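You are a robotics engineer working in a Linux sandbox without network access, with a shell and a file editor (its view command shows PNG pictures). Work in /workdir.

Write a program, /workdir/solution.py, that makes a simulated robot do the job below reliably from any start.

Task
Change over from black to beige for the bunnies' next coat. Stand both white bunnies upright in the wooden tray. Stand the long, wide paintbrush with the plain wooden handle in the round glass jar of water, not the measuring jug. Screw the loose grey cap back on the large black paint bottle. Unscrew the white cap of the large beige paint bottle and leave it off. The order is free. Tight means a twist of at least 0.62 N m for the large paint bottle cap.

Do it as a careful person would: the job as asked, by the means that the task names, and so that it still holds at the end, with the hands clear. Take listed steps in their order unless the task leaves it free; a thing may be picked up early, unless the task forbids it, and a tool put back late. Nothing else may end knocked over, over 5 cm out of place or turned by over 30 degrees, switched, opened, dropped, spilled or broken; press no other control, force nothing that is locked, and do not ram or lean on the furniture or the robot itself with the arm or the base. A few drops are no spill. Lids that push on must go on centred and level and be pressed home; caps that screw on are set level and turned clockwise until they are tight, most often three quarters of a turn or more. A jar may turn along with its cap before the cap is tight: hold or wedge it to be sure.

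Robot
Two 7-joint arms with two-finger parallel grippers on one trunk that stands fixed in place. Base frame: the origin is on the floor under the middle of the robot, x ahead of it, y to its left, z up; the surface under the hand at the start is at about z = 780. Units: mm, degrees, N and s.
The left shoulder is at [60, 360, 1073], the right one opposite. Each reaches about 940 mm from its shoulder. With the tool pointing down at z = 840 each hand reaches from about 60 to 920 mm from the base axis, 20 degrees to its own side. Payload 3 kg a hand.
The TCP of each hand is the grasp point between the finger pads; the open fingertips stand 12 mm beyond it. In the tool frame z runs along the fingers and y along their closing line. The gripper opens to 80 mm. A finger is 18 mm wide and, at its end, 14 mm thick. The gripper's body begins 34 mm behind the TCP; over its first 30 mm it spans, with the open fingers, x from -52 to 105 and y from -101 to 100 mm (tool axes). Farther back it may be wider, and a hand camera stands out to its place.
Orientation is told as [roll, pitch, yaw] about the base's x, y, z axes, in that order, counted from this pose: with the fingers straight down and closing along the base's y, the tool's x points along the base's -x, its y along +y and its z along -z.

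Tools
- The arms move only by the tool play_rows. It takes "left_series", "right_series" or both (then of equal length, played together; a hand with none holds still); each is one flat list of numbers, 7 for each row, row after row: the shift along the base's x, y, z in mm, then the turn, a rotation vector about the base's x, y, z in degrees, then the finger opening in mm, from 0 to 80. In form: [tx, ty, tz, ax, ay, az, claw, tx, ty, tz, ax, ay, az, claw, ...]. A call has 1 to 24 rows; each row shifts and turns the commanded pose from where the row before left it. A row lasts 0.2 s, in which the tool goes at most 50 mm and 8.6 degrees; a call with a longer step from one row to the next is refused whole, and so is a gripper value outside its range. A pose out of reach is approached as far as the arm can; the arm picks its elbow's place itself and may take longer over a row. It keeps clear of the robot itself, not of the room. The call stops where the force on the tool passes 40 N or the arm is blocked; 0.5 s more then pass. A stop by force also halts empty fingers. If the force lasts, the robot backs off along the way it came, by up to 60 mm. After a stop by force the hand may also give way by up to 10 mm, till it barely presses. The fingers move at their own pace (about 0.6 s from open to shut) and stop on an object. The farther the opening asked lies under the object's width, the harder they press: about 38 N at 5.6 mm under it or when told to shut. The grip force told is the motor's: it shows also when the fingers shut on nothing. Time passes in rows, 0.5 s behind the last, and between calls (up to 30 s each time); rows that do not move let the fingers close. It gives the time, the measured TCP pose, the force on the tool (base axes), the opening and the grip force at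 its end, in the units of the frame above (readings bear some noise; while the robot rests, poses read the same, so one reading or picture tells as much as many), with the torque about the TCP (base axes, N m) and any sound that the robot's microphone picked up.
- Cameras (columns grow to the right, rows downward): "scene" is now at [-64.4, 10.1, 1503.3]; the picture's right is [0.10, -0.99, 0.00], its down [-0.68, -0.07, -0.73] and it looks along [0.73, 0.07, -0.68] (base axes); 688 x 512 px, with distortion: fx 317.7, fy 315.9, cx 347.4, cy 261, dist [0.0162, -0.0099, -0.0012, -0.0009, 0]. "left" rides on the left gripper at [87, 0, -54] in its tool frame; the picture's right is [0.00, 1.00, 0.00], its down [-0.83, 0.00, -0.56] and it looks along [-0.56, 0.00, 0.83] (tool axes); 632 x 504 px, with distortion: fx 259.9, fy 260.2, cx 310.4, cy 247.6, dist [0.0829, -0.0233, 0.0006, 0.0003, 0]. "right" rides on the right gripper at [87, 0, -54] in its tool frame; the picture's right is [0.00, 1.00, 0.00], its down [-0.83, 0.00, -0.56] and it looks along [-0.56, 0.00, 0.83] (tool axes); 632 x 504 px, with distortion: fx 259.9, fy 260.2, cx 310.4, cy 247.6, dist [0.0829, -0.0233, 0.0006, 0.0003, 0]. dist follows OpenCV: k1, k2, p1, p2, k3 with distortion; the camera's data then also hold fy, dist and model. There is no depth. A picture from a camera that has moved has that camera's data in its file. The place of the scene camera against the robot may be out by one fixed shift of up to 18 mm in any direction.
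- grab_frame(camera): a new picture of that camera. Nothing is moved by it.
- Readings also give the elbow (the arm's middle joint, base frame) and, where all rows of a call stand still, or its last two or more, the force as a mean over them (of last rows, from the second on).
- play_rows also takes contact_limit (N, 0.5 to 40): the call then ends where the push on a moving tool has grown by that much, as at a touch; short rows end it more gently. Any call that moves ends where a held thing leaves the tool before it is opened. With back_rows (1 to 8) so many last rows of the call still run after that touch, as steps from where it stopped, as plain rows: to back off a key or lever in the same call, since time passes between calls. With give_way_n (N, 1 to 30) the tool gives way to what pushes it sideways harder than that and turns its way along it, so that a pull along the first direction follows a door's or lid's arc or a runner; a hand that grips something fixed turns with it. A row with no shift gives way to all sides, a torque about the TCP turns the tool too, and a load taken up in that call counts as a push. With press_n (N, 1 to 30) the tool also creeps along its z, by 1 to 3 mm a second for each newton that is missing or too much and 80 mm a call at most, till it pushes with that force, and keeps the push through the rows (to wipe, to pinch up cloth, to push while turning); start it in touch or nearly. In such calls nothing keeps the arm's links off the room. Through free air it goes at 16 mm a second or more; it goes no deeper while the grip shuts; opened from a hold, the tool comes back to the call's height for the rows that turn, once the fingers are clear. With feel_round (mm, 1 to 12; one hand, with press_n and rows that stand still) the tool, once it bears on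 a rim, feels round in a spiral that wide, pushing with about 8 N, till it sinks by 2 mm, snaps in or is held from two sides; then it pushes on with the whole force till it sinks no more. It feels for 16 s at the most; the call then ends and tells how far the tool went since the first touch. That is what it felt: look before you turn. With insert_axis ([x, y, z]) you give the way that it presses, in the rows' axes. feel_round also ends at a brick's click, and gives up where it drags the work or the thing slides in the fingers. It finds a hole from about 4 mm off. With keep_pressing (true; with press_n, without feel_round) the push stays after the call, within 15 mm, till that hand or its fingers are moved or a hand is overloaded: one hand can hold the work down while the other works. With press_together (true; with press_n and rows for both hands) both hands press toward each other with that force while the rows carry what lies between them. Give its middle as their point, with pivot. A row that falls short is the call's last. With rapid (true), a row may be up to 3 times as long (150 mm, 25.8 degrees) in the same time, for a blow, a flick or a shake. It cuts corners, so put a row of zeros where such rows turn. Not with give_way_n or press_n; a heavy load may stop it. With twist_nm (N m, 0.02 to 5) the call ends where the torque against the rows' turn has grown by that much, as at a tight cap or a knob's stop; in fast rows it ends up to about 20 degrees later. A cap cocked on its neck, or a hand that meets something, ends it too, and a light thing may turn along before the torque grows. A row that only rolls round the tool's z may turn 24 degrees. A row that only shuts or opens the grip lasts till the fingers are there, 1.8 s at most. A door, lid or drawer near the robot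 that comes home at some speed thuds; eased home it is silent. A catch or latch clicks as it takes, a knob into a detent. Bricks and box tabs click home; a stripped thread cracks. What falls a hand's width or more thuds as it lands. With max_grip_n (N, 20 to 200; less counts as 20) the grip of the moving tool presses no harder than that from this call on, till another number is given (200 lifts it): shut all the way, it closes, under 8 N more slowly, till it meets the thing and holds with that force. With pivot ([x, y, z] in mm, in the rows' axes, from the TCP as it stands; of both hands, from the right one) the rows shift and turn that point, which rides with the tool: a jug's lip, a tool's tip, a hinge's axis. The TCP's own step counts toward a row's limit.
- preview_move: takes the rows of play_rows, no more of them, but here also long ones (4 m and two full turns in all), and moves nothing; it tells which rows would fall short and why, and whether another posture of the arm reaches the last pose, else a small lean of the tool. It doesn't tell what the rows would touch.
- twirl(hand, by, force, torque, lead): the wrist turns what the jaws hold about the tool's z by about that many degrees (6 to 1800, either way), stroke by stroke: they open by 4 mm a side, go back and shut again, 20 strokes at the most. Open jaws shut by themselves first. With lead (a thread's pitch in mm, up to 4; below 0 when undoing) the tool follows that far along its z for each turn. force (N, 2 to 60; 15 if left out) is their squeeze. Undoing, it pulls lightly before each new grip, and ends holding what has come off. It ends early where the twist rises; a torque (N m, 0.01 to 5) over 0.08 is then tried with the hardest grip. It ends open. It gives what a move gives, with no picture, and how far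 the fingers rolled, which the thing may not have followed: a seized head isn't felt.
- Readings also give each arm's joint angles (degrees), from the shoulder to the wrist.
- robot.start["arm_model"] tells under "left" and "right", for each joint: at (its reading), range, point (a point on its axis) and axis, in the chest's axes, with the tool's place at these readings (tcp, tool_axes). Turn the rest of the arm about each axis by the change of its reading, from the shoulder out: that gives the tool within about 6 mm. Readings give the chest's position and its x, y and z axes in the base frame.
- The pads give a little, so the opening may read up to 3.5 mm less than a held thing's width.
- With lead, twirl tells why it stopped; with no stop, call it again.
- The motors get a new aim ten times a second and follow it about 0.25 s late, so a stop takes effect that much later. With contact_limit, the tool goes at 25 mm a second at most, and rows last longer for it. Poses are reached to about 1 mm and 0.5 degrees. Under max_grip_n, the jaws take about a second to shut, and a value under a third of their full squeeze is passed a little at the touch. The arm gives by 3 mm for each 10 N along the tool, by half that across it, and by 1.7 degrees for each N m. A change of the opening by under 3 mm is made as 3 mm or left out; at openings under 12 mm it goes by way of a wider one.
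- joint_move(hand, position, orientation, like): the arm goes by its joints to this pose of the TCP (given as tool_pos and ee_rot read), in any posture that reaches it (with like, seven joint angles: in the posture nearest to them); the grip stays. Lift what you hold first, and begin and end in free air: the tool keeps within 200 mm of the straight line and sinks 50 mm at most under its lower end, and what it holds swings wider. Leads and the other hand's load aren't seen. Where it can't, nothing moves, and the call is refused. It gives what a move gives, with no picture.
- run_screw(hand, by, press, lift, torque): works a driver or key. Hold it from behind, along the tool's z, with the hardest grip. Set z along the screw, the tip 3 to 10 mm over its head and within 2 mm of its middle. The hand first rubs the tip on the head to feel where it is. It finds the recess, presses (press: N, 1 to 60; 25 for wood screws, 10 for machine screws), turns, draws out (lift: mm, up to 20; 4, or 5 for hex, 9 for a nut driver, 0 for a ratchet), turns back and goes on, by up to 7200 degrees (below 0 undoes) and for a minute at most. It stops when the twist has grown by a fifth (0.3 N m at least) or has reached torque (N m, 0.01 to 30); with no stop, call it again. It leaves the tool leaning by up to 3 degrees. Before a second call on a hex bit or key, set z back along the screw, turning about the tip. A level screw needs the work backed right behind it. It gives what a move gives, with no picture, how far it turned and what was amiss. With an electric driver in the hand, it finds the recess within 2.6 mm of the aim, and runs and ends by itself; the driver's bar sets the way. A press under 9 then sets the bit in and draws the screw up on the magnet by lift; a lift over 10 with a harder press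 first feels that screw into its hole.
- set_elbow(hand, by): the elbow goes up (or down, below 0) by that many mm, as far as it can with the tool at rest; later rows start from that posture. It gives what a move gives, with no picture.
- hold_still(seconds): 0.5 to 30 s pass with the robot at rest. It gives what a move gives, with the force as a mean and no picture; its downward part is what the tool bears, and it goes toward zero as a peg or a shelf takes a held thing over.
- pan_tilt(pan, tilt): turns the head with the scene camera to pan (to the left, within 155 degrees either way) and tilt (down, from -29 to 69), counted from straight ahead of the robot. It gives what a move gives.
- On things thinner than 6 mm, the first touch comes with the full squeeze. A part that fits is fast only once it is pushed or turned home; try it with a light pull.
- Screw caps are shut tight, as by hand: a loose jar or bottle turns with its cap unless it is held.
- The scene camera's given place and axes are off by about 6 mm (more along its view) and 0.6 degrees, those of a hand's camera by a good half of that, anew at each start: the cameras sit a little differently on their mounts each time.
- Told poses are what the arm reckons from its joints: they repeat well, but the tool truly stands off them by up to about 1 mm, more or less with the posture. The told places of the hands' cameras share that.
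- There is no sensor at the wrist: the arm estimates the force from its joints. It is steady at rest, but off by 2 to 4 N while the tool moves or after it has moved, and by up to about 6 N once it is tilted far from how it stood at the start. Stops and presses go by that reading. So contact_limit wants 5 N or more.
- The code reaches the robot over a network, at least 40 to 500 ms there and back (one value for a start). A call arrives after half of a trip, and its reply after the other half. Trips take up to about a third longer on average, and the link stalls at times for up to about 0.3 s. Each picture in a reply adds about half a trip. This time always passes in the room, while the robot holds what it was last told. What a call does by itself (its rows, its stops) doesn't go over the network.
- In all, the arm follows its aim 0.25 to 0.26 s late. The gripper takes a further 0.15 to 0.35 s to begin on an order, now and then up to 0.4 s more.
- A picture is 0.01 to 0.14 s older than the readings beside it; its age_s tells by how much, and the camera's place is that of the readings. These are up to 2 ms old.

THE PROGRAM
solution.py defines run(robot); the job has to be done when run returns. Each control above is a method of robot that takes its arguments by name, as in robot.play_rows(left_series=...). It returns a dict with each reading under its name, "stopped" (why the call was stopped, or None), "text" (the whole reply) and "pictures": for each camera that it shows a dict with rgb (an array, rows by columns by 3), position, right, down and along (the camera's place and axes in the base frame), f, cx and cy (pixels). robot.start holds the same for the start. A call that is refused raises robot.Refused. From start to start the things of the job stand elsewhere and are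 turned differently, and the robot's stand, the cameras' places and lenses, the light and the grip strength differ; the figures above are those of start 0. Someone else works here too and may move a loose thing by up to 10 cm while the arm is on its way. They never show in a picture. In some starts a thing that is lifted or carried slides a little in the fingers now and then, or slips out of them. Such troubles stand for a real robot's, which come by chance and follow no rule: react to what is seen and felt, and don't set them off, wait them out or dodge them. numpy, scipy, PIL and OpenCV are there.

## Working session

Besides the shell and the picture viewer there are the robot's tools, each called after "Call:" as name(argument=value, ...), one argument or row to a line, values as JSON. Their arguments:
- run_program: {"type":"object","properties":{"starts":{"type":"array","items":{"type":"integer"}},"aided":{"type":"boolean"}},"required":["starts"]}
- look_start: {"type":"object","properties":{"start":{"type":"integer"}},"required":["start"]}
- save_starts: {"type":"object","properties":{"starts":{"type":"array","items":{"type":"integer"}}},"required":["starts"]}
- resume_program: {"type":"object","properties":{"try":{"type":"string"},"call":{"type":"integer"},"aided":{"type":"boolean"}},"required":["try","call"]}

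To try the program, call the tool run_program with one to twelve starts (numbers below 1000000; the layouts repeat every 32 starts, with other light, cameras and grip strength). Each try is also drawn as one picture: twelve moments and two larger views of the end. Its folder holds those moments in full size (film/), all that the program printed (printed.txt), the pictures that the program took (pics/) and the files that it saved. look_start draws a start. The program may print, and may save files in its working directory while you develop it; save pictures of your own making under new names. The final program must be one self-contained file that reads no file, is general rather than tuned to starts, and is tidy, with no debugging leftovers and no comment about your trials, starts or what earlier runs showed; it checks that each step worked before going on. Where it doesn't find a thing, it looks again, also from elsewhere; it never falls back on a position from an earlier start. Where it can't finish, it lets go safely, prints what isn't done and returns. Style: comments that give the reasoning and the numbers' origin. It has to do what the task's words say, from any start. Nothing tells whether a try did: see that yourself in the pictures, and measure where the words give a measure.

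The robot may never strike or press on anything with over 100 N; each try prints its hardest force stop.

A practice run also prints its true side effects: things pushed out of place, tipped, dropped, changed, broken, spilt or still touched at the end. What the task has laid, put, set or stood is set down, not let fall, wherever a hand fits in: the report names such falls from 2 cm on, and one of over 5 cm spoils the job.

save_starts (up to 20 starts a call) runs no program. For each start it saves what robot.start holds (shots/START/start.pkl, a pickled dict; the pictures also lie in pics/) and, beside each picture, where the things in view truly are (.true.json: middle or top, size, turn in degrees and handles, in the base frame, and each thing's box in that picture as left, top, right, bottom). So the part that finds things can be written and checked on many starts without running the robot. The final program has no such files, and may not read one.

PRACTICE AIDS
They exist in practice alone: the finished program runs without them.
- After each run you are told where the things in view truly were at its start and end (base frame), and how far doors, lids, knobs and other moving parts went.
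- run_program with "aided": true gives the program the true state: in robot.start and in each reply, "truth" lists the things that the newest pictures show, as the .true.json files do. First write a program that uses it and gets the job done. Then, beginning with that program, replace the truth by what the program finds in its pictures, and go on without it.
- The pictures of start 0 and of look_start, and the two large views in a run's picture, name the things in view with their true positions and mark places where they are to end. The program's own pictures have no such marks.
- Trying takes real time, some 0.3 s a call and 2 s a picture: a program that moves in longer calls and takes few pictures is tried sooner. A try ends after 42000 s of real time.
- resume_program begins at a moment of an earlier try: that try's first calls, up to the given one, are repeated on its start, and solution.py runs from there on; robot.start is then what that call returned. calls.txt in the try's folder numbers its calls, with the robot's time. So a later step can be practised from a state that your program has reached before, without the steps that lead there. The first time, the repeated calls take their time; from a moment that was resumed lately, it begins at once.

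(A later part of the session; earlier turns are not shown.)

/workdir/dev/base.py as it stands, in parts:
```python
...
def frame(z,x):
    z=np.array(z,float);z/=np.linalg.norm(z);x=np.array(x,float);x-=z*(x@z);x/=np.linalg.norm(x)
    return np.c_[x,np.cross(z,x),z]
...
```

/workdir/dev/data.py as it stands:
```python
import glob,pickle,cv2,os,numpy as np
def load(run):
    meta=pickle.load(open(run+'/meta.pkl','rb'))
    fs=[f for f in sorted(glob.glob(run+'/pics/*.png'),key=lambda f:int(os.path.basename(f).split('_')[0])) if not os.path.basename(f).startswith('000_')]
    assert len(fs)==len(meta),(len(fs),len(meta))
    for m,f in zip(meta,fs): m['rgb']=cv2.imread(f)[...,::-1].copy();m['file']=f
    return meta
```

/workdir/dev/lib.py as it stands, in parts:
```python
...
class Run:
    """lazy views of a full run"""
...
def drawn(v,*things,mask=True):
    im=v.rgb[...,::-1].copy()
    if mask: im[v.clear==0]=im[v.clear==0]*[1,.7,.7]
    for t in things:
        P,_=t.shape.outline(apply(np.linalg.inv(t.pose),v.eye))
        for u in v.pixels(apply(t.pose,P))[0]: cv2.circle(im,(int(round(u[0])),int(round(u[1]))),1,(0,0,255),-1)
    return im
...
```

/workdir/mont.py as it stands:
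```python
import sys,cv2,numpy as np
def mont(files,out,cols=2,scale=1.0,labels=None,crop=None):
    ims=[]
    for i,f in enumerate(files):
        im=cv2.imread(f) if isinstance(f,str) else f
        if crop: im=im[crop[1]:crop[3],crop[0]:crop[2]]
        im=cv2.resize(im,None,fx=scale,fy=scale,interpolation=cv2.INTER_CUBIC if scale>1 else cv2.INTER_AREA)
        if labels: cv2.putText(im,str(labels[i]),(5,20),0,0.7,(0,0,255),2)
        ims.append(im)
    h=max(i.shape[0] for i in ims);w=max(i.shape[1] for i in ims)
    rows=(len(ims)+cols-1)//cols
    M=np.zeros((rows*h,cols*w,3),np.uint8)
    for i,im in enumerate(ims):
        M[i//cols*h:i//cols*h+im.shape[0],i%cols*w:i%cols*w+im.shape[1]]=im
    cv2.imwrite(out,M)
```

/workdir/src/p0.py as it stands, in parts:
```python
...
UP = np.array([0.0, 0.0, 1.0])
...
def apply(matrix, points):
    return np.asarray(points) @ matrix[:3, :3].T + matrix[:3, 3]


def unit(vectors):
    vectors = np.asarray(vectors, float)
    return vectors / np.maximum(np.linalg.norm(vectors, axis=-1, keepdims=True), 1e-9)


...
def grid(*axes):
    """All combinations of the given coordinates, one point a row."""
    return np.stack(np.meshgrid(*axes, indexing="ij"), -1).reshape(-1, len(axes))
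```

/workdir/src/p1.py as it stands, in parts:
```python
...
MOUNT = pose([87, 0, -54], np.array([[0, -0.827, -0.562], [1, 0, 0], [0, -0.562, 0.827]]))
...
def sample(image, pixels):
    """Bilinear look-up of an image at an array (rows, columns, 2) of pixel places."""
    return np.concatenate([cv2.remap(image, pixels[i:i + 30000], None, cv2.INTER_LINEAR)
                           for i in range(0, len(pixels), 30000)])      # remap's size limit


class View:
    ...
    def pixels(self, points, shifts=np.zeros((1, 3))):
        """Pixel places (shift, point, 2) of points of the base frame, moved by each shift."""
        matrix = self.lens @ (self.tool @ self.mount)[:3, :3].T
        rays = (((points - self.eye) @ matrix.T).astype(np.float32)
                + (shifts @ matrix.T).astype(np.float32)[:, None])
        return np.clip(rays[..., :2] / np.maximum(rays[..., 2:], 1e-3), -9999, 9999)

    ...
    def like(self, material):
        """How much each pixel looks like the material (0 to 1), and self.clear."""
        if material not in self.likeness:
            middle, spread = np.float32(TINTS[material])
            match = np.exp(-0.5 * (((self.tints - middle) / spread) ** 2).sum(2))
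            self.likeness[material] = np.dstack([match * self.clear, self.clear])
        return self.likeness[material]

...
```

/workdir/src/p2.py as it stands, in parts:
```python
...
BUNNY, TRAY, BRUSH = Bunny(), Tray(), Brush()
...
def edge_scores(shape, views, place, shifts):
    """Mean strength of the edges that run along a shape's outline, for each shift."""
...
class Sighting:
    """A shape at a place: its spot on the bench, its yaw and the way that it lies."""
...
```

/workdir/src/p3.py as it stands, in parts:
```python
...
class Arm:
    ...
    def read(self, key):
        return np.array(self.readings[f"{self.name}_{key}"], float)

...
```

View /tmp/a.png

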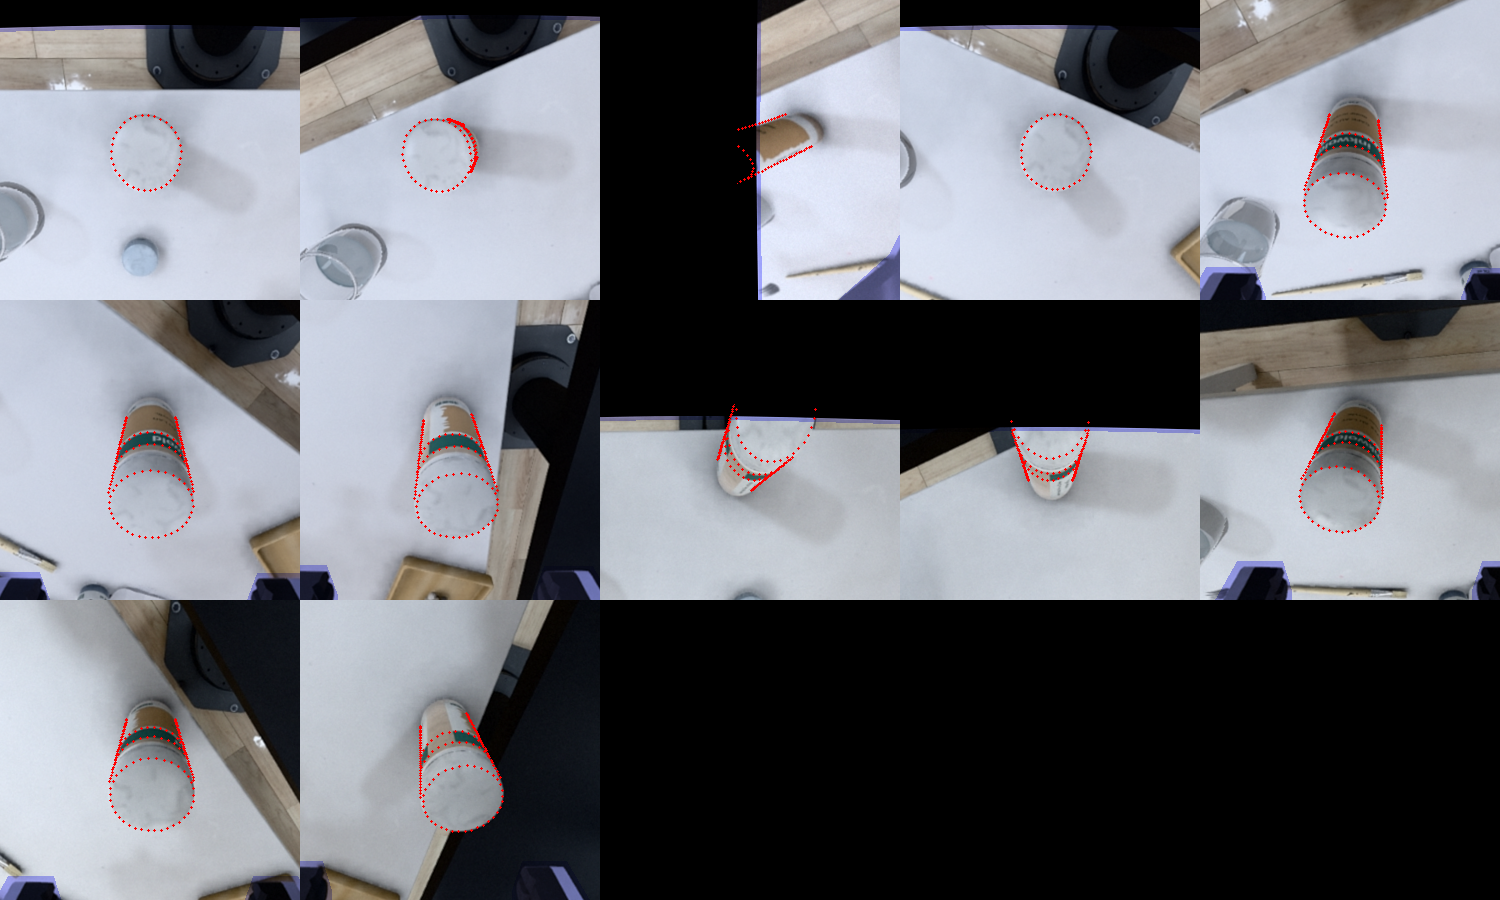

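```bash
cd /workdir && ls runs | tr '\n' ' '; cat dev/layouts.py; cat dev/plan.py; cat > dev/t.py <<'E'
from lib import *
for d in sorted(glob.glob('/workdir/runs/01[789]_*')):
    try: R=Run(d)
    except Exception as e: print(d,e);continue
    T={}
    for m in R.meta[:6]:
        for t in m['truth']:
            if 'centre' in t: T[(t['name'],tuple(t['centre']))]=t
    caps=[t for (k,c),t in T.items() if k=='large paint bottle cap'];c=max(caps,key=lambda t:t['centre'][2]);sp=np.array([*c['centre'][:2],780.])
    print(d[-14:],sp)
    seen=[]
    for i,m in enumerate(R.meta[:45]):
        eye=apply(m['tool'],MOUNT[:3,3])
        if any(np.linalg.norm(eye-e)<20 for e in seen): continue
        seen.append(eye)
        if np.linalg.norm((eye-sp)[:2])<70: continue
        v=R[i];P=sp+grid([0],[0],[40,60,80])+25*unit((v.eye-sp)*[1,1,0]);u=v.pixels(P)
        if sample(v.clear,u).min()<1: continue
        print('   ',i,np.median(sample(v.tints,u)[0],0),'like %.2f'%sample(v.like('beige'),u)[0,:,0].mean(), 'teal',sample(v.tints,v.pixels(P[:1]+64*UP))[0,0])
E
cd dev && python t.py
```

```text
003_start0 004_start0 005_start0 006_start0 007_start11 007_start5 008_start12 008_start22 009_start12 010_start0 010_start1 010_start13 010_start2 010_start5 010_start7 011_start1 011_start13 012_start13 013_start13 014_start2 015_start2 016_start0 017_start0 018_start0 019_start26 019_start32 019_start5 019_start8 from lib import *
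import json
def layout(s):
    tr=[]
    for c in['scene','left','right']: tr+=json.load(open(f'/workdir/shots/{s}/pics/000_{c}.true.json'))['things']
    class V: truth=tr
    T={}
    for t in tr:
        if 'centre' in t: T[(t['name'],tuple(t['centre']))]=t
    return list(T.values())
def named(L):
    g=lambda n:[t for t in L if t['name']==n]
    o={'bunnies':g('bunny figurine'),'jar':g('rinse jar'),'brush':g('wide flat paintbrush'),'tray':g('wooden tray'),'caps':sorted(g('large paint bottle cap'),key=lambda t:t['centre'][2]),'bottles':g('large paint bottle')}
    return o
if __name__=='__main__':
    names={}
    for s in range(32):
        L=layout(s);o=named(L)
        for t in L: names.setdefault(t['name'],[]).append((s,t))
        print(s,*[k[:4]+':'+' '.join('%d,%d'%tuple(t['centre'][:2])+('@%d'%t['yaw'] if k in('bunnies','tray','brush') else '')+('T' if t.get('tilt',0)>10 else '') for t in v) for k,v in o.items()])
    for n,v in names.items(): print(n,len(v),v[0][0],{k:x for k,x in v[0][1].items() if k not in('box','name')})
from lib import *
from layouts import layout,named
class FakeRobot:
    def __init__(s,st): s.start=st
def world(s):
    L=layout(s);o=named(L);st=pickle.load(open(f'/workdir/shots/{s}/start.pkl','rb'))
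    arms=[Arm(FakeRobot(st),h) for h in('left','right')]
    at=lambda t:[*t['centre'][:2],780]
    br=o['brush'][0];k=np.array(at(br))-[535,-306,780]
    W={'brush':Sighting(BRUSH,at(br),br['yaw']),'jar':Sighting(JAR,at(o['jar'][0])),'cap':Sighting(GREY_CAP,k+[420,-200,780]),'black':Sighting(BLACK_OPEN,k+[577,-98,780])}
    W['beige']=Sighting(BEIGE_CAPPED,at(max(o['bottles'],key=lambda t:np.linalg.norm(at(t)-W['black'].spot))))
    for i,b in enumerate(o['bunnies']): W['b%d'%i]=Sighting(BUNNY,at(b),b['yaw']+5,1 if b['tilt']>10 else 0)
    if o['tray']: W['tray']=Sighting(TRAY,at(o['tray'][0]),o['tray'][0]['yaw'])
    elif s in TR: W['tray']=Sighting(TRAY,[*TR[s][:2],780],TR[s][2])
    class C: balls=[(*(k+[x,y,780+38-r]),r) for x,y,r in[(625,-320,36),(645,-245,36),(663,-168,36),(600,445,75)]]
    return arms,W,C
TR={}
for r in RUNS:
    t=[t for p in pickle.load(open(r+'/meta.pkl','rb')) for t in p['truth'] if t['name']=='wooden tray' and 'centre' in t][0];TR[int(r.split('start')[1])]=[*t['centre'][:2],t['yaw']]
class FB(Bench):
    def __init__(s,k):
        top=np.zeros(CELLS,np.uint8);a=cell_of(k+[230,-700,0]);b=cell_of(k+[850,800,0]);top[a[0]:b[0],a[1]:b[1]]=1;s.bare=top;s.inset=cv2.distanceTransform(top,cv2.DIST_L2,5)*CELL
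if __name__=='__main__':
  for s in (map(int,sys.argv[1:]) if sys.argv[1:] else range(32)):
    arms,W,C=world(s);t0=time.time();out=[];B=FB(W['black'].spot-[577,-98,0])
    room=lambda *ex:Room(height_map([v for n,v in W.items() if n not in ex]+[C]))
    def desc(arm,tool,op,R): return '%s g%d m%d'%(arm.name[0],R.gaps(tool[None],hand_points(op))[0],arm.postures(tool[None])[1][0])
    tray=W.get('tray') or Sighting(TRAY,W['black'].spot+[-200,450,0],90)
    for n in('b0','b1'):
        R=room(n);P=spare_places(W[n],B,R) if W[n].rest else tray_places(tray,[v for m,v in W.items() if m in('b0','b1') and m!=n])
        m,arm,g=best_grasp(arms,W[n],bunny_grasps(W[n]),P,R)
        if arm is None: out.append(n+' NONE');continue
        _,tool=best_place(arm,P,np.linalg.inv(g.pose),g.opening,R)
        p=tool@np.linalg.inv(g.pose)
        if W[n].rest: print(arm.coordinates(W[n].pose@g.pose),arm.coordinates(tool),lean_of(p[:3,2]),p[:3,3])
        out.append('%s %.0f %s'%(n,m,arm.name[0]))
        W[n]=Sighting(BUNNY,p[:3,3],azimuth(p[:3,0]))
    for n in('black','beige'):
        R=room(n,*(['cap'] if n=='beige' else []));h,t,way=best_hold(arms,W[n],W['cap'] if n=='black' else None,R);tool=holding_pose(W[n],way)
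        out.append('%s %d %s'%(n,way,desc(h,tool,80,R)))
    R=room('brush','cap');P=jar_places(W['jar']);m,arm,g=best_grasp(arms,W['brush'],brush_grasps(0),P,R)
    out.append('br %.0f reach %d'%(m,130-g.pose[0,3]))
    if m<-25: out.append('relay %.0f'%best_grasp(arms,W['brush'],brush_grasps(0),spare_places(W['brush'],B,R),R)[0])
    print(s,'T' if 'tray' in W else '-',' | '.join(out),'%.0fs'%(time.time()-t0))
uns/017_start0 [380. -10. 780.]
    1 [-0.83  0.23 -0.42] like 0.30 teal [-1.48 -1.   -0.13]
    4 [-0.65  0.2  -0.34] like 0.77 teal [-1.27 -0.88 -0.1 ]
    6 [-0.97  0.24 -0.45] like 0.15 teal [-0.98 -0.23 -0.06]
    7 [-0.79  0.22 -0.38] like 0.50 teal [-1.4  -0.85 -0.1 ]
    8 [-0.5   0.19 -0.3 ] like 0.89 teal [-1.11 -0.84 -0.09]
    9 [-0.63  0.21 -0.39] like 0.47 teal [-1.03 -0.79 -0.08]
    10 [-0.02 -0.   -0.01] like 0.01 teal [-1.07 -0.74 -0.1 ]
    11 [-1.05  0.24 -0.52] like 0.05 teal [-1.24 -0.42 -0.12]
uns/018_start0 [380. -10. 780.]
    1 [-0.83  0.23 -0.42] like 0.31 teal [-1.46 -1.   -0.13]
    4 [-0.65  0.2  -0.34] like 0.76 teal [-1.27 -0.85 -0.1 ]
    8 [-0.09 -0.01 -0.02] like 0.01 teal [-1.2  -0.88 -0.1 ]
    9 [-0.65  0.2  -0.36] like 0.69 teal [-1.35 -0.97 -0.11]
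    10 [-0.62  0.2  -0.34] like 0.76 teal [-1.26 -0.93 -0.1 ]
    11 [-0.56  0.2  -0.33] like 0.81 teal [-1.22 -0.9  -0.1 ]
    13 [-0.14 -0.01 -0.01] like 0.01 teal [-1.28 -0.91 -0.1 ]
    14 [-0.44  0.08 -0.11] like 0.31 teal [-0.52  0.06 -0.14]
ns/019_start26 [ 258. -121.  780.]
    4 [-0.17  0.07 -0.08] like 0.10 teal [-0.27  0.09 -0.11]
    19 [-0.58  0.18 -0.28] like 0.89 teal [-3.27 -0.01 -0.03]
    24 [-0.33  0.09 -0.11] like 0.27 teal [-0.36  0.09 -0.13]
    25 [-0.32  0.17 -0.25] like 0.62 teal [-0.9  -0.76 -0.08]
    29 [-1.36  0.28 -0.61] like 0.00 teal [-1.11 -0.2  -0.05]
    30 [-1.1   0.23 -0.42] like 0.14 teal [-1.64 -0.99 -0.08]
    31 [-0.29  0.08 -0.1 ] like 0.19 teal [-0.35  0.09 -0.12]
    32 [-0.47  0.1  -0.13] like 0.42 teal [-0.27  0.1  -0.12]
ns/019_start32 [380. -10. 780.]
    1 [-0.83  0.24 -0.45] like 0.21 teal [-1.45 -1.11 -0.1 ]
    4 [-0.61  0.2  -0.34] like 0.77 teal [-1.25 -0.95 -0.08]
    6 [-0.72  0.23 -0.41] like 0.38 teal [-1.35 -1.08 -0.1 ]
    9 [-0.24 -0.   -0.02] like 0.02 teal [-1.33 -1.05 -0.11]
    21 [-0.04 -0.01 -0.02] like 0.01 teal [-1.16 -0.93 -0.07]
    23 [-0.58  0.2  -0.34] like 0.77 teal [-1.25 -1.   -0.07]
    24 [-0.56  0.2  -0.32] like 0.81 teal [-1.25 -0.99 -0.09]
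    26 [-0.03 -0.01 -0.01] like 0.01 teal [0. 0. 0.]
    27 [-0.33  0.06 -0.09] like 0.15 teal [-1.46 -0.03 -0.02]
    29 [-0.99  0.24 -0.46] like 0.12 teal [-0.87 -0.19 -0.05]
    30 [-0.75  0.21 -0.37] like 0.55 teal [-1.19 -0.66 -0.05]
    31 [-0.46  0.19 -0.3 ] like 0.83 teal [-1.07 -0.88 -0.08]
    32 [-0.6   0.22 -0.41] like 0.46 teal [-1.   -0.9  -0.07]
    33 [-0.04  0.02 -0.04] like 0.03 teal [-1.08 -0.86 -0.1 ]
    34 [-1.14  0.26 -0.57] like 0.01 teal [-1.06 -0.25 -0.08]
    40 [-0.52  0.13 -0.2 ] like 0.77 teal [-1.29 -0.94 -0.08]
uns/019_start5 [298. -11. 780.]
    1 [-0.78  0.24 -0.44] like 0.26 teal [-1.45 -1.15 -0.11]
    4 [-0.6   0.2  -0.35] like 0.74 teal [-1.23 -0.93 -0.08]
    9 [-0.78  0.24 -0.42] like 0.29 teal [-3.22  0.01 -0.  ]
    17 [-0.76  0.23 -0.41] like 0.38 teal [-1.4  -1.04 -0.12]
    20 [-0.57  0.2  -0.33] like 0.79 teal [-1.19 -0.91 -0.1 ]
uns/019_start8 [ 332. -181.  780.]
    6 [-0.7   0.2  -0.31] like 0.79 teal [-1.34 -0.97 -0.07]
    9 [-0.38  0.09 -0.13] like 0.42 teal [-1.24 -0.86 -0.07]
    12 [-0.68  0.19 -0.3 ] like 0.86 teal [-0.52 -0.01 -0.01]
    24 [-0.3   0.07 -0.09] like 0.17 teal [-0.4   0.06 -0.12]
    25 [ 0.06 -0.01 -0.  ] like 0.00 teal [-0.9  -0.69 -0.05]
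    29 [-1.14  0.23 -0.41] like 0.12 teal [-1.35 -0.42 -0.06]
    30 [-0.72  0.19 -0.28] like 0.89 teal [-1.32 -0.76 -0.03]
    31 [-0.45  0.13 -0.17] like 0.62 teal [-1.16 -0.8  -0.04]
    32 [-0.01 -0.02  0.  ] like 0.00 teal [-1.02 -0.73 -0.06]
```

```bash
cd /workdir && sed -n 40,52p runs/019_start26/log.txt | cut -c1-330; grep -n -B8 -A2 "fell short" runs/019_start32/log.txt | cut -c1-330; grep -n -B6 -A6 "still tray False" runs/019_start5/log.txt | cut -c1-260;  grep -n -B4 -A6 "still brush False" runs/019_start32/log.txt | cut -c1-260
```

```text
 111.8       TRUE bunny figurine 356 366 879 yaw 145.0 tilt 1
 113.5       TRUE bunny figurine 356 366 864 yaw 146.0 tilt 1
 113.5   at left 366 361 865 -7 -13 0 -30 q -37 -19 52 173 78 18 -89
 113.5   find tray v16+1 TRAY(342 304 780 y76 r0 c0.51 e0.82) err -3.5 -2.5 TRAY(324 343 780 y75 r0 c0.64 e0.29) err -21.0 36.2
 113.5 still tray True
 116.1       TRUE bunny figurine 356 367 841 yaw 146.0 tilt 1
 120.5       TRUE bunny figurine 357 367 815 yaw 145.0 tilt 1
 120.5    stop left 366.9 360.8 814.3 -7.7 -12.9 0.0 -30.3 | stopped in row 19 (left hand): the force on the tool changed by as much as was asked; the commanded pose now lies on the row's line, as far along as the tool got
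 120.5 lowered 0.6 0.2 -0.3
 129.3 TROUBLE the left hand did not get to its goal: it fell short
 136.4 grasp -11 ('left', '-12 0 29', 'cost 2')
 150.6   at left 691 216 862 12 -9 0 -126 q 17 31 -3 109 -21 36 -94
 150.6   find second bunny v17+1 BUNNY(707 236 780 y54 r0 c0.81 e0.99) err 0.0 0.0
58- 179.8       TRUE bunny figurine 356 356 865 yaw 144.0 tilt 1
59- 179.8   at left 365 349 864 -7 -13 0 -30 q -35 -18 53 173 78 18 -87
60- 179.8   find tray v18+1 TRAY(341 320 780 y100 r0 c0.72 e0.16) err -19.2 20.5 TRAY(329 366 780 y87 r0 c0.63 e0.21) err -30.8 65.5
61- 179.8 still tray True
62- 182.7       TRUE bunny figurine 355 356 841 yaw 144.0 tilt 0
63- 187.3       TRUE bunny figurine 356 356 815 yaw 144.0 tilt 0
64- 187.3    stop left 365.6 349.2 813.5 -7.6 -12.8 0.0 -30.3 | stopped in row 19 (left hand): the force on the tool changed by as much as was asked; the commanded pose now lies on the row's line, as far along as the tool got
65- 187.3 lowered 0.3 -0.1 -0.6
66: 200.1 TROUBLE the left hand did not get to its goal: it fell short
67- 211.5   at right 558 -88 993 0 -0 0 -28 q 30 8 -1 120 0 51 56
68- 218.1   at right 558 -107 993 0 -0 0 27 q 25 7 2 122 -0 51 0
73- 223.0       TRUE bunny figurine 514 279 834 yaw -69.0 tilt 1
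74- 224.6       TRUE bunny figurine 515 279 878 yaw -69.0 tilt 1
75- 227.8       TRUE bunny figurine 341 360 879 yaw -5.0 tilt 1
76- 229.5       TRUE bunny figurine 340 359 865 yaw -5.0 tilt 0
77- 229.5   at left 327 360 865 0 30 -0 -0 q 9 -6 -9 159 -1 56 1
78- 229.5   find tray v32+1 TRAY(338 423 780 y104 r0 c0.46 e0.81) err -1.5 -0.2 TRAY(324 479 780 y104 r0 c0.55 e0.55) err -15.0 55.8
79: 229.5 still tray False
80- 233.9       TRUE bunny figurine 385 440 977 yaw -49.0 tilt 30
81- 233.9   at left 377 447 970 0 -0 0 -43 q -14 -31 -1 165 -1 45 -57
82- 239.3       TRUE bunny figurine 384 431 976 yaw 6.0 tilt 31
83- 239.3   at left 373 429 970 0 -0 0 12 q -22 -33 11 166 8 46 -6
84- 242.3       TRUE bunny figurine 389 425 977 yaw 61.0 tilt 31
85- 242.3   at left 384 415 970 0 -0 0 67 q -16 -31 7 165 5 46 54
193- 635.8 inspect brush BRUSH(535 -305 780 y82 r0 c1.16 e0.79) err 0.0 1.2
194- 635.8 grasp -39 ('right', '-25 0 15', 'cost 7')
195- 646.6   at right 534 -315 848 -15 2 0 82 q 12 14 -4 138 -24 35 -54
196- 646.6   find brush v41+1 BRUSH(525 -362 780 y82 r0 c1.07 e0.88) err -9.8 -56.5 BRUSH(536 -298 780 y82 r0 c0.90 e0.91) err 1.0 7.8
197: 646.6 still brush False
198- 654.1   at right 522 -290 970 0 -0 0 -48 q 8 -5 1 141 -0 44 57
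199- 657.5   at right 515 -307 970 0 -0 0 7 q 10 -7 -3 143 -1 44 0
200- 660.9   at right 526 -322 970 0 -0 0 62 q 12 -5 -7 141 -1 44 -56
201- 660.9   find brush v42+3 BRUSH(537 -307 780 y81 r0 c1.20 e0.74) err 2.0 -1.0 BRUSH(528 -359 780 y260 r0 c1.03 e0.58) err -7.0 -52.8
202- 660.9 inspect brush BRUSH(537 -307 780 y81 r0 c1.20 e0.74) err 2.0 -1.0
203- 660.9 grasp -39 ('right', '-25 0 15', 'cost 7')
```

```bash
cd /workdir && head -5 runs/019_start26/calls.txt | cut -c1-300; awk '$0 ~ /12[2-9]\.[0-9]|13[0-3]\.[0-9]/' runs/019_start26/calls.txt | head -12 | cut -c1-400
```

```text
1 2.8 s play_rows
2 4.2 s joint_move
3 6.9 s play_rows
4 8.6 s play_rows
5 8.8 s grab_frame
53 122.5 s play_rows
54 124.6 s play_rows
55 126.5 s play_rows
56 127.4 s play_rows
57 128.3 s play_rows
58 129.3 s play_rows
59 132.6 s play_rows
```

```bash
cd /workdir && grep -n "tray" runs/019_start5/log.txt | cut -c1-260; for s in 8 26 32; do grep -n "tray" runs/019_start$s/log.txt | cut -c1-200; done
```

```text
8:   2.6       TRUE wooden tray 339 423 791 yaw 103.0 tilt 0
10:  29.6   find tray v0+6 TRAY(334 425 780 y104 r0 c0.66 e1.05) err -5.0 2.0 TRAY(326 460 780 y103 r0 c0.51 e0.68) err -13.2 37.2
21:  54.6   find tray v6+3 TRAY(335 421 780 y104 r0 c0.62 e0.93) err -4.0 -1.8 TRAY(365 429 780 y104 r0 c0.76 e0.30) err 26.2 5.8
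22:  54.6 inspect tray TRAY(335 421 780 y104 r0 c0.62 e0.93) err -4.0 -1.8
45: 148.5   find tray v16+6 TRAY(336 416 780 y104 r0 c0.64 e1.08) err -2.8 -7.2 TRAY(326 460 780 y104 r0 c0.50 e0.68) err -13.5 37.0
56: 171.9   find tray v22+3 TRAY(326 419 780 y104 r0 c0.62 e0.82) err -13.2 -4.2 TRAY(365 428 780 y104 r0 c0.76 e0.29) err 26.2 5.2
57: 171.9 inspect tray TRAY(326 419 780 y104 r0 c0.62 e0.82) err -13.2 -4.2
78: 229.5   find tray v32+1 TRAY(338 423 780 y104 r0 c0.46 e0.81) err -1.5 -0.2 TRAY(324 479 780 y104 r0 c0.55 e0.55) err -15.0 55.8
79: 229.5 still tray False
86: 242.3   find tray v33+3 TRAY(335 421 780 y104 r0 c0.60 e0.98) err -4.0 -1.8 TRAY(333 391 780 y104 r0 c0.63 e0.50) err -6.2 -32.0
87: 242.3 inspect tray TRAY(335 421 780 y104 r0 c0.60 e0.98) err -4.0 -1.8
91: 249.5   find tray v36+1 TRAY(329 462 780 y104 r0 c0.48 e0.56) err -10.0 38.5 TRAY(310 537 780 y104 r0 c0.53 e0.47) err -28.5 113.8
92: 249.5 still tray True
129: 366.8   find tray v42+1 TRAY(328 449 780 y104 r0 c0.55 e0.41) err -11.0 26.2 TRAY(341 304 780 y104 r0 c0.79 e0.03) err 2.0 -119.0
130: 366.8 still tray True
280: 870.1   find tray v67+3 TRAY(332 393 780 y104 r0 c0.49 e0.51) err -6.8 -30.2 TRAY(320 446 780 y103 r0 c0.51 e0.48) err -18.8 22.5
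281: 870.1 inspect tray TRAY(332 393 780 y104 r0 c0.49 e0.51) err -6.8 -30.2
9:   3.2       TRUE wooden tray 384 193 791 yaw 68.0 tilt 0
10:  26.5   find tray v0+6 TRAY(379 192 780 y69 r0 c0.78 e0.96) err -4.8 -0.8 TRAY(362 148 780 y70 r0 c0.54 e0.49) err -22.0 -44.8
21:  51.2   find tray v6+3 TRAY(380 196 780 y68 r0 c0.77 e0.85) err -3.8 2.8 TRAY(369 157 780 y68 r0 c0.53 e0.53) err -15.0 -35.8
22:  51.2 inspect tray TRAY(380 196 780 y68 r0 c0.77 e0.85) err -3.8 2.8
45: 102.8   find tray v16+1 TRAY(387 191 780 y68 r0 c0.59 e0.80) err 3.0 -2.0 TRAY(386 110 780 y36 r0 c0.70 e0.09) err 2.5 -82.8
46: 102.8 still tray True
63: 161.8   find tray v18+1 TRAY(373 174 780 y66 r0 c0.61 e0.50) err -10.8 -18.5 TRAY(405 158 780 y68 r0 c0.83 e0.07) err 20.8 -34.5
64: 161.8 still tray True
164: 521.0   find tray v44+6 TRAY(378 191 780 y69 r0 c0.70 e1.01) err -6.5 -2.0 TRAY(334 286 780 y160 r0 c0.38 e0.52) err -49.8 93.2
191: 608.4   find tray v62+6 TRAY(379 192 780 y69 r0 c0.62 e0.97) err -4.8 -0.5 TRAY(406 262 780 y69 r0 c0.43 e0.55) err 22.2 69.0
231: 769.9   find tray v83+6 TRAY(380 192 780 y68 r0 c0.68 e0.96) err -4.2 -0.8 TRAY(403 260 780 y68 r0 c0.45 e0.47) err 19.2 67.0
271: 930.3   find tray v104+6 TRAY(378 191 780 y69 r0 c0.69 e1.02) err -6.2 -1.8 TRAY(334 287 780 y160 r0 c0.38 e0.56) err -49.5 94.0
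9:   2.8       TRUE wooden tray 345 307 791 yaw 75.0 tilt 0
10:  30.2   find tray v0+6 TRAY(340 305 780 y76 r0 c0.75 e1.13) err -5.5 -1.8 TRAY(354 362 780 y76 r0 c0.56 e0.59) err 8.8 54.8
21:  57.5   find tray v6+3 TRAY(341 308 780 y76 r0 c0.71 e0.92) err -4.0 1.5 TRAY(339 340 780 y76 r0 c0.64 e0.46) err -5.8 33.0
22:  57.5 inspect tray TRAY(341 308 780 y76 r0 c0.71 e0.92) err -4.0 1.5
43: 113.5   find tray v16+1 TRAY(342 304 780 y76 r0 c0.51 e0.82) err -3.5 -2.5 TRAY(324 343 780 y75 r0 c0.64 e0.29) err -21.0 36.2
44: 113.5 still tray True
60: 166.4   find tray v18+1 TRAY(352 334 780 y75 r0 c0.70 e0.59) err 7.0 27.2 TRAY(339 291 780 y100 r0 c0.82 e0.14) err -6.0 -16.0
61: 166.4 still tray True
165: 561.4   find tray v44+6 TRAY(339 304 780 y76 r0 c0.65 e1.16) err -6.0 -2.8 TRAY(362 394 780 y76 r0 c0.47 e0.54) err 16.8 86.8
205: 735.3   find tray v65+6 TRAY(339 306 780 y76 r0 c0.56 e1.10) err -6.0 -1.0 TRAY(285 398 780 y166 r0 c0.40 e0.65) err -60.2 90.5
245: 906.4   find tray v86+6 TRAY(340 305 780 y76 r0 c0.60 e1.12) err -5.2 -1.8 TRAY(362 394 780 y75 r0 c0.44 e0.54) err 17.5 86.8
9:   3.3       TRUE wooden tray 360 300 791 yaw -90.0 tilt 0
10:  35.1   find tray v0+6 TRAY(354 295 780 y90 r0 c0.60 e1.10) err -5.8 -5.2 TRAY(354 342 780 y90 r0 c0.44 e0.63) err -6.2 42.0
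21:  63.6   find tray v6+3 TRAY(355 296 780 y90 r0 c0.58 e0.87) err -4.8 -4.5 TRAY(355 330 780 y90 r0 c0.60 e0.62) err -4.8 29.5
22:  63.6 inspect tray TRAY(355 296 780 y90 r0 c0.58 e0.87) err -4.8 -4.5
43: 122.4   find tray v16+1 TRAY(338 270 780 y90 r0 c0.52 e0.54) err -21.8 -29.5 TRAY(385 304 780 y88 r0 c0.68 e0.35) err 25.0 4.5
44: 122.4 still tray True
60: 179.8   find tray v18+1 TRAY(341 320 780 y100 r0 c0.72 e0.16) err -19.2 20.5 TRAY(329 366 780 y87 r0 c0.63 e0.21) err -30.8 65.5
61: 179.8 still tray True
224: 727.8   find tray v47+3 TRAY(374 300 780 y84 r0 c0.54 e0.32) err 14.0 0.5 TRAY(336 276 780 y90 r0 c0.55 e0.29) err -23.5 -24.2
228: 739.5   find tray v50+3 TRAY(359 296 780 y90 r0 c0.47 e0.77) err -0.8 -4.2 TRAY(364 326 780 y90 r0 c0.50 e0.53) err 4.0 25.8
229: 739.5 inspect tray TRAY(364 326 780 y90 r0 c0.50 e0.53) err 4.0 25.8
```

```bash
cd /workdir && cat > dev/t.py <<'E'
from lib import *
R=Run('019_start5')
t=[t for t in R.meta[7]['truth'] if t['name']=='wooden tray'][0];print(t)
s=Sighting(TRAY,[*t['centre'][:2],780],t['yaw'])
ims=[drawn(R[i],s) for i in (6,7,8,36,67,68)]
cv2.imwrite('/tmp/a.png',np.vstack([np.hstack(ims[:3]),np.hstack(ims[3:])]))
E
cd dev && python t.py
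```

```text
{'name': 'wooden tray', 'top': [339.0, 423.0, 785.0], 'size': [276.0, 126.0], 'yaw': 103.0}Traceback (most recent call last):
  File "/workdir/dev/t.py", line 4, in <module>
    s=Sighting(TRAY,[*t['centre'][:2],780],t['yaw'])
                      ~^^^^^^^^^^
KeyError: 'centre'
```

View /tmp/a.png

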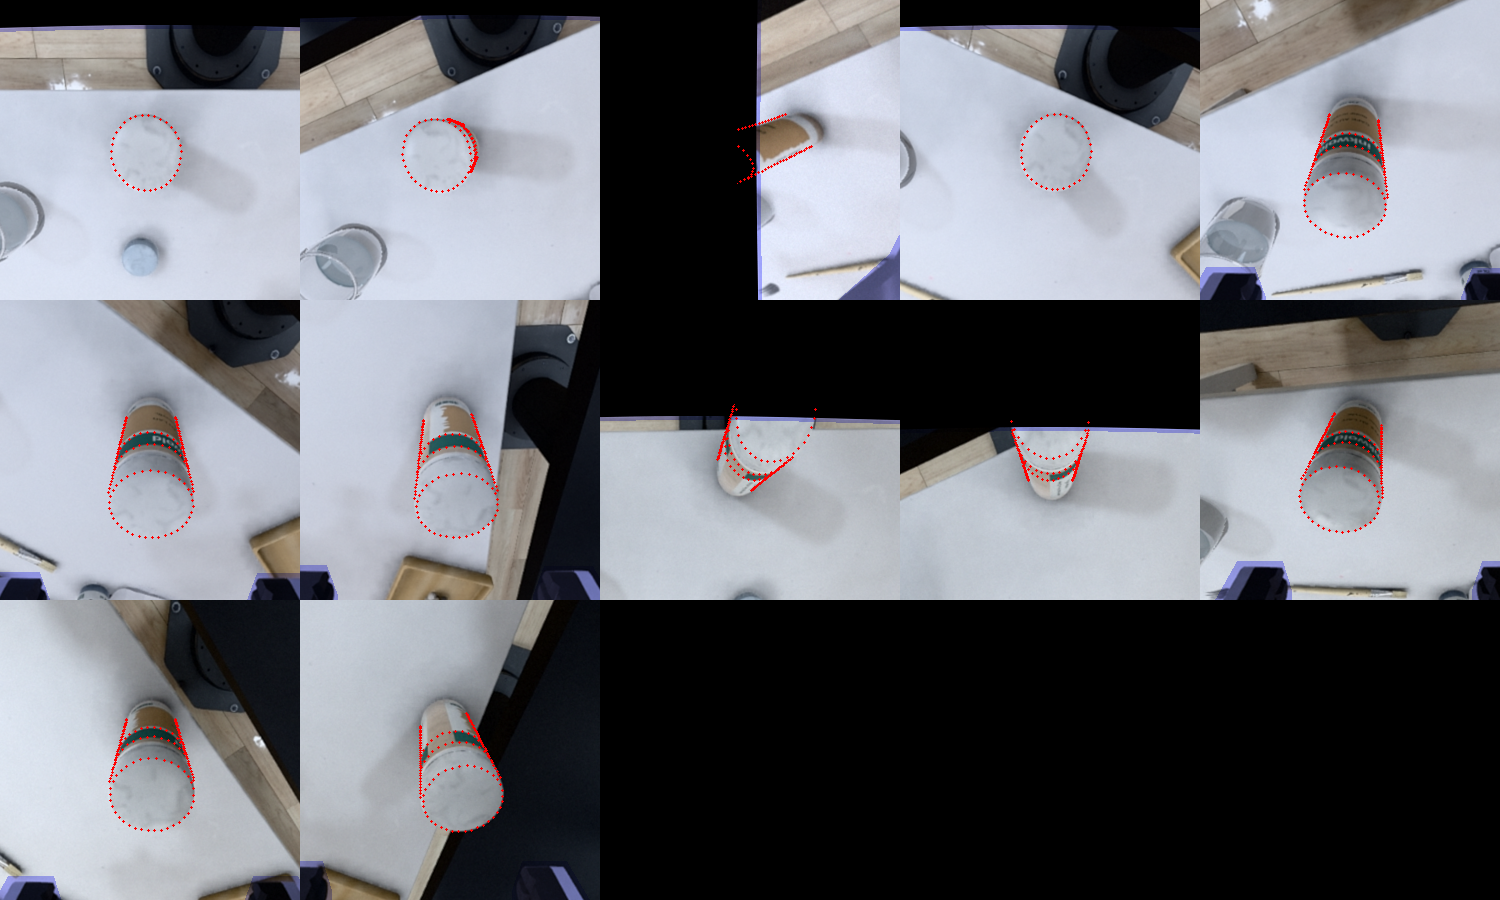

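```bash
cd /workdir && sed -i "s/=='wooden tray'\]/=='wooden tray' and 'centre' in t]/" dev/t.py && cd dev && python t.py
```

```text
{'name': 'wooden tray', 'centre': [339.0, 423.0, 791.0], 'size': [300.0, 150.0, 22.0], 'yaw': 103.0, 'tilt': 0, 'foot_top_z': [780.0, 802.0]}
```

View /tmp/a.png

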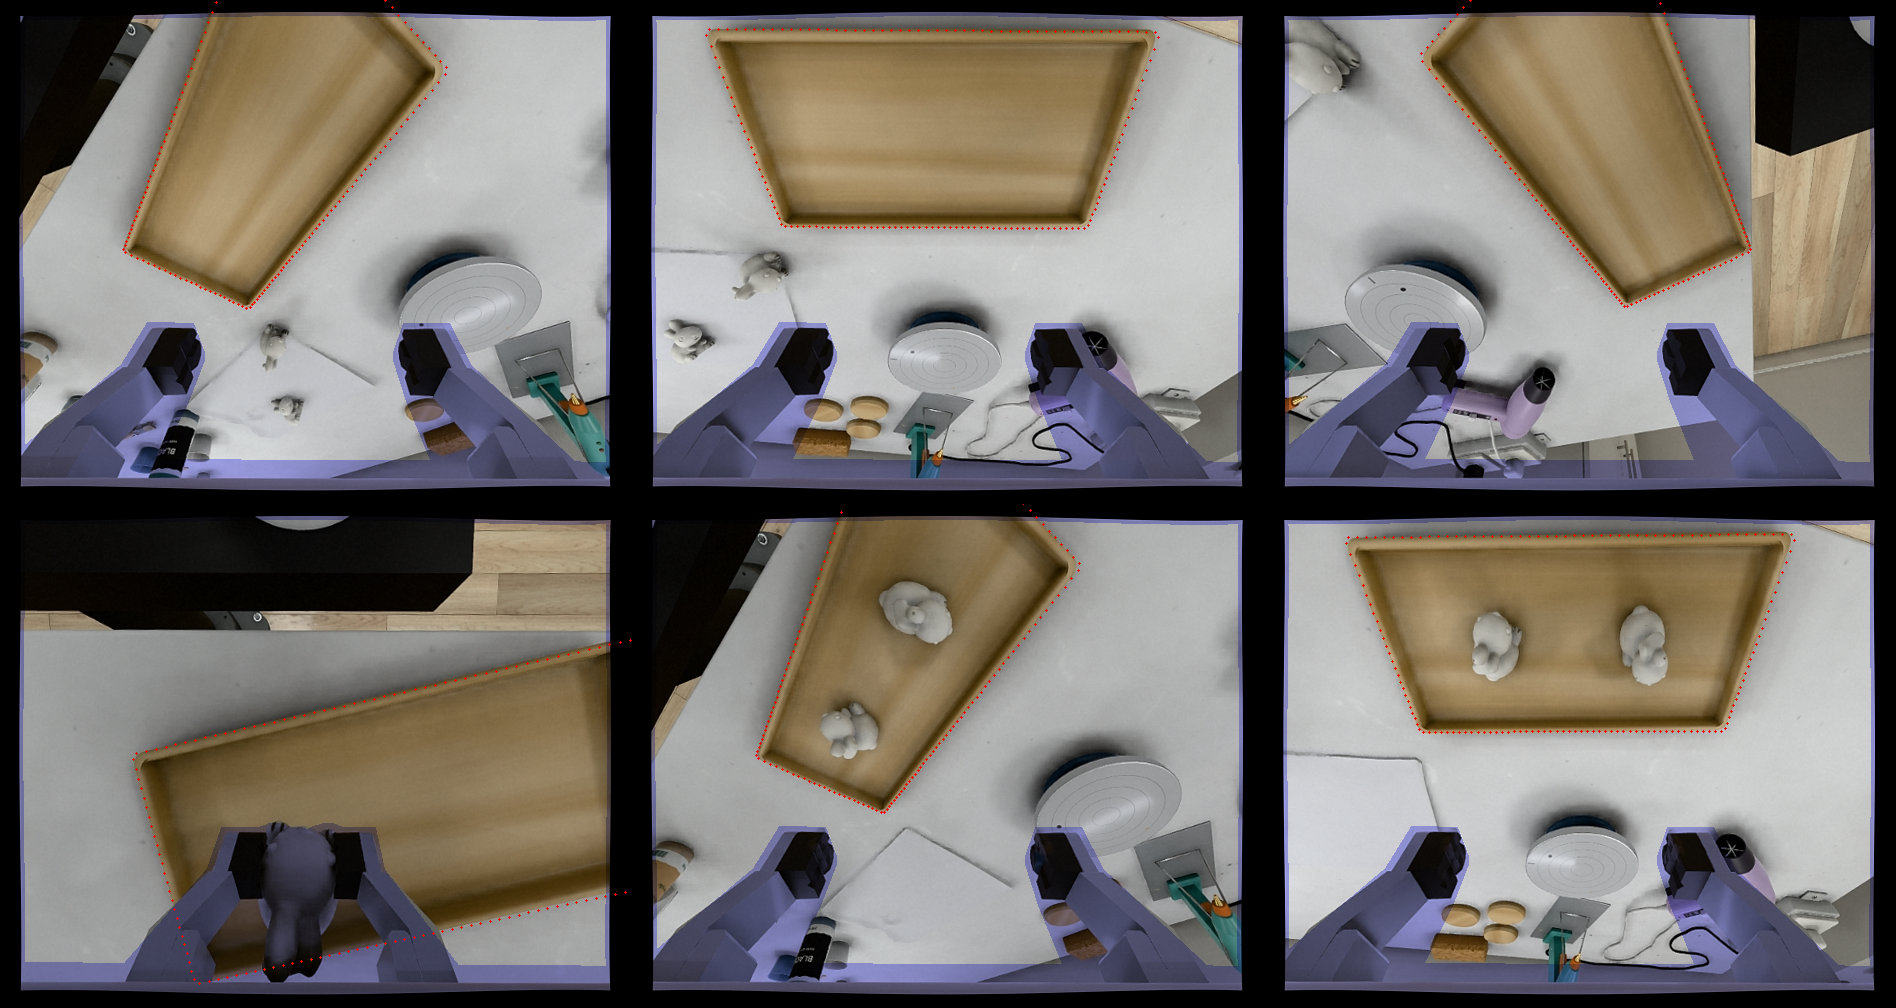

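```bash
cd /workdir && cat > dev/t.py <<'E'
from lib import *
import re
sets=[]
for n in(5,8,26,32):
    R=Run('019_start%d'%n)
    t=[t for m in R.meta[:6] for t in m['truth'] if t['name']=='wooden tray' and 'centre' in t][0]
    s=Sighting(TRAY,[*t['centre'][:2],780],t['yaw'])
    for a,k in re.findall(r'find tray v(\d+)\+(\d)',open(R.run+'/log.txt').read())[:9]:
        if k=='6' and a!='0': continue
        sets.append((s,R[int(a):int(a)+int(k)]))
pickle.dump([(s.spot,s.yaw,[(v.n) for v in V]) for s,V in sets],open('/tmp/sets.pkl','wb'))
res=[]
sh=grid([-1,0,1],[-1,0,1],[0])
for x,y,z in product(range(144,152),range(69,77),(10,13,16,18,20,22)):
    TRAY.rim=TRAY.frame(x,y,z,6)
    res.append((np.mean([edge_scores(TRAY,V,s.pose,sh).max() for s,V in sets]),x,y,z))
print(sorted(res)[::-1][:8],[r for r in res if r[1:]==(149,74,20)])
for nm,P in(('floor',grid([-100,0,100],[-30,0,30],[5])),('in',TRAY.frame(135,60,10,40)[0]),('rim',TRAY.frame(143,68,18,40)[0]),('out',TRAY.frame(160,85,15,40)[0])):
    A=[]
    for s,V in sets:
        for v in V:
            u=v.pixels(apply(s.pose,P));A+=list(sample(v.tints,u)[0][sample(v.clear,u)[0]>.99])
    print(nm,np.percentile(A,[5,25,50,75,95],axis=0).T)
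E
cd dev && python t.py
```

```text
[(np.float64(0.9763354032551095), 145, 69, 20), (np.float64(0.9761236190554413), 145, 70, 20), (np.float64(0.9696593511562109), 144, 69, 22), (np.float64(0.9578891281064283), 146, 70, 18), (np.float64(0.9535891087120846), 144, 69, 20), (np.float64(0.9529049252769245), 144, 70, 20), (np.float64(0.9478401869356262), 147, 70, 18), (np.float64(0.9476879551872738), 146, 69, 20)] [(np.float64(0.7970470276853425), 149, 74, 20)]
floor [[-0.54 -0.4  -0.34 -0.29 -0.19]
 [ 0.12  0.13  0.14  0.15  0.17]
 [-0.34 -0.29 -0.27 -0.26 -0.22]]
in [[-0.91 -0.76 -0.67 -0.6  -0.45]
 [ 0.15  0.17  0.18  0.2   0.22]
 [-0.53 -0.44 -0.38 -0.34 -0.27]]
rim [[-1.3  -1.06 -0.87 -0.71 -0.52]
 [ 0.17  0.2   0.22  0.26  0.29]
 [-0.98 -0.73 -0.54 -0.43 -0.33]]
out [[-0.59 -0.3  -0.14 -0.09 -0.01]
 [-0.01  0.    0.    0.01  0.04]
 [-0.05 -0.01 -0.01 -0.    0.01]]
```

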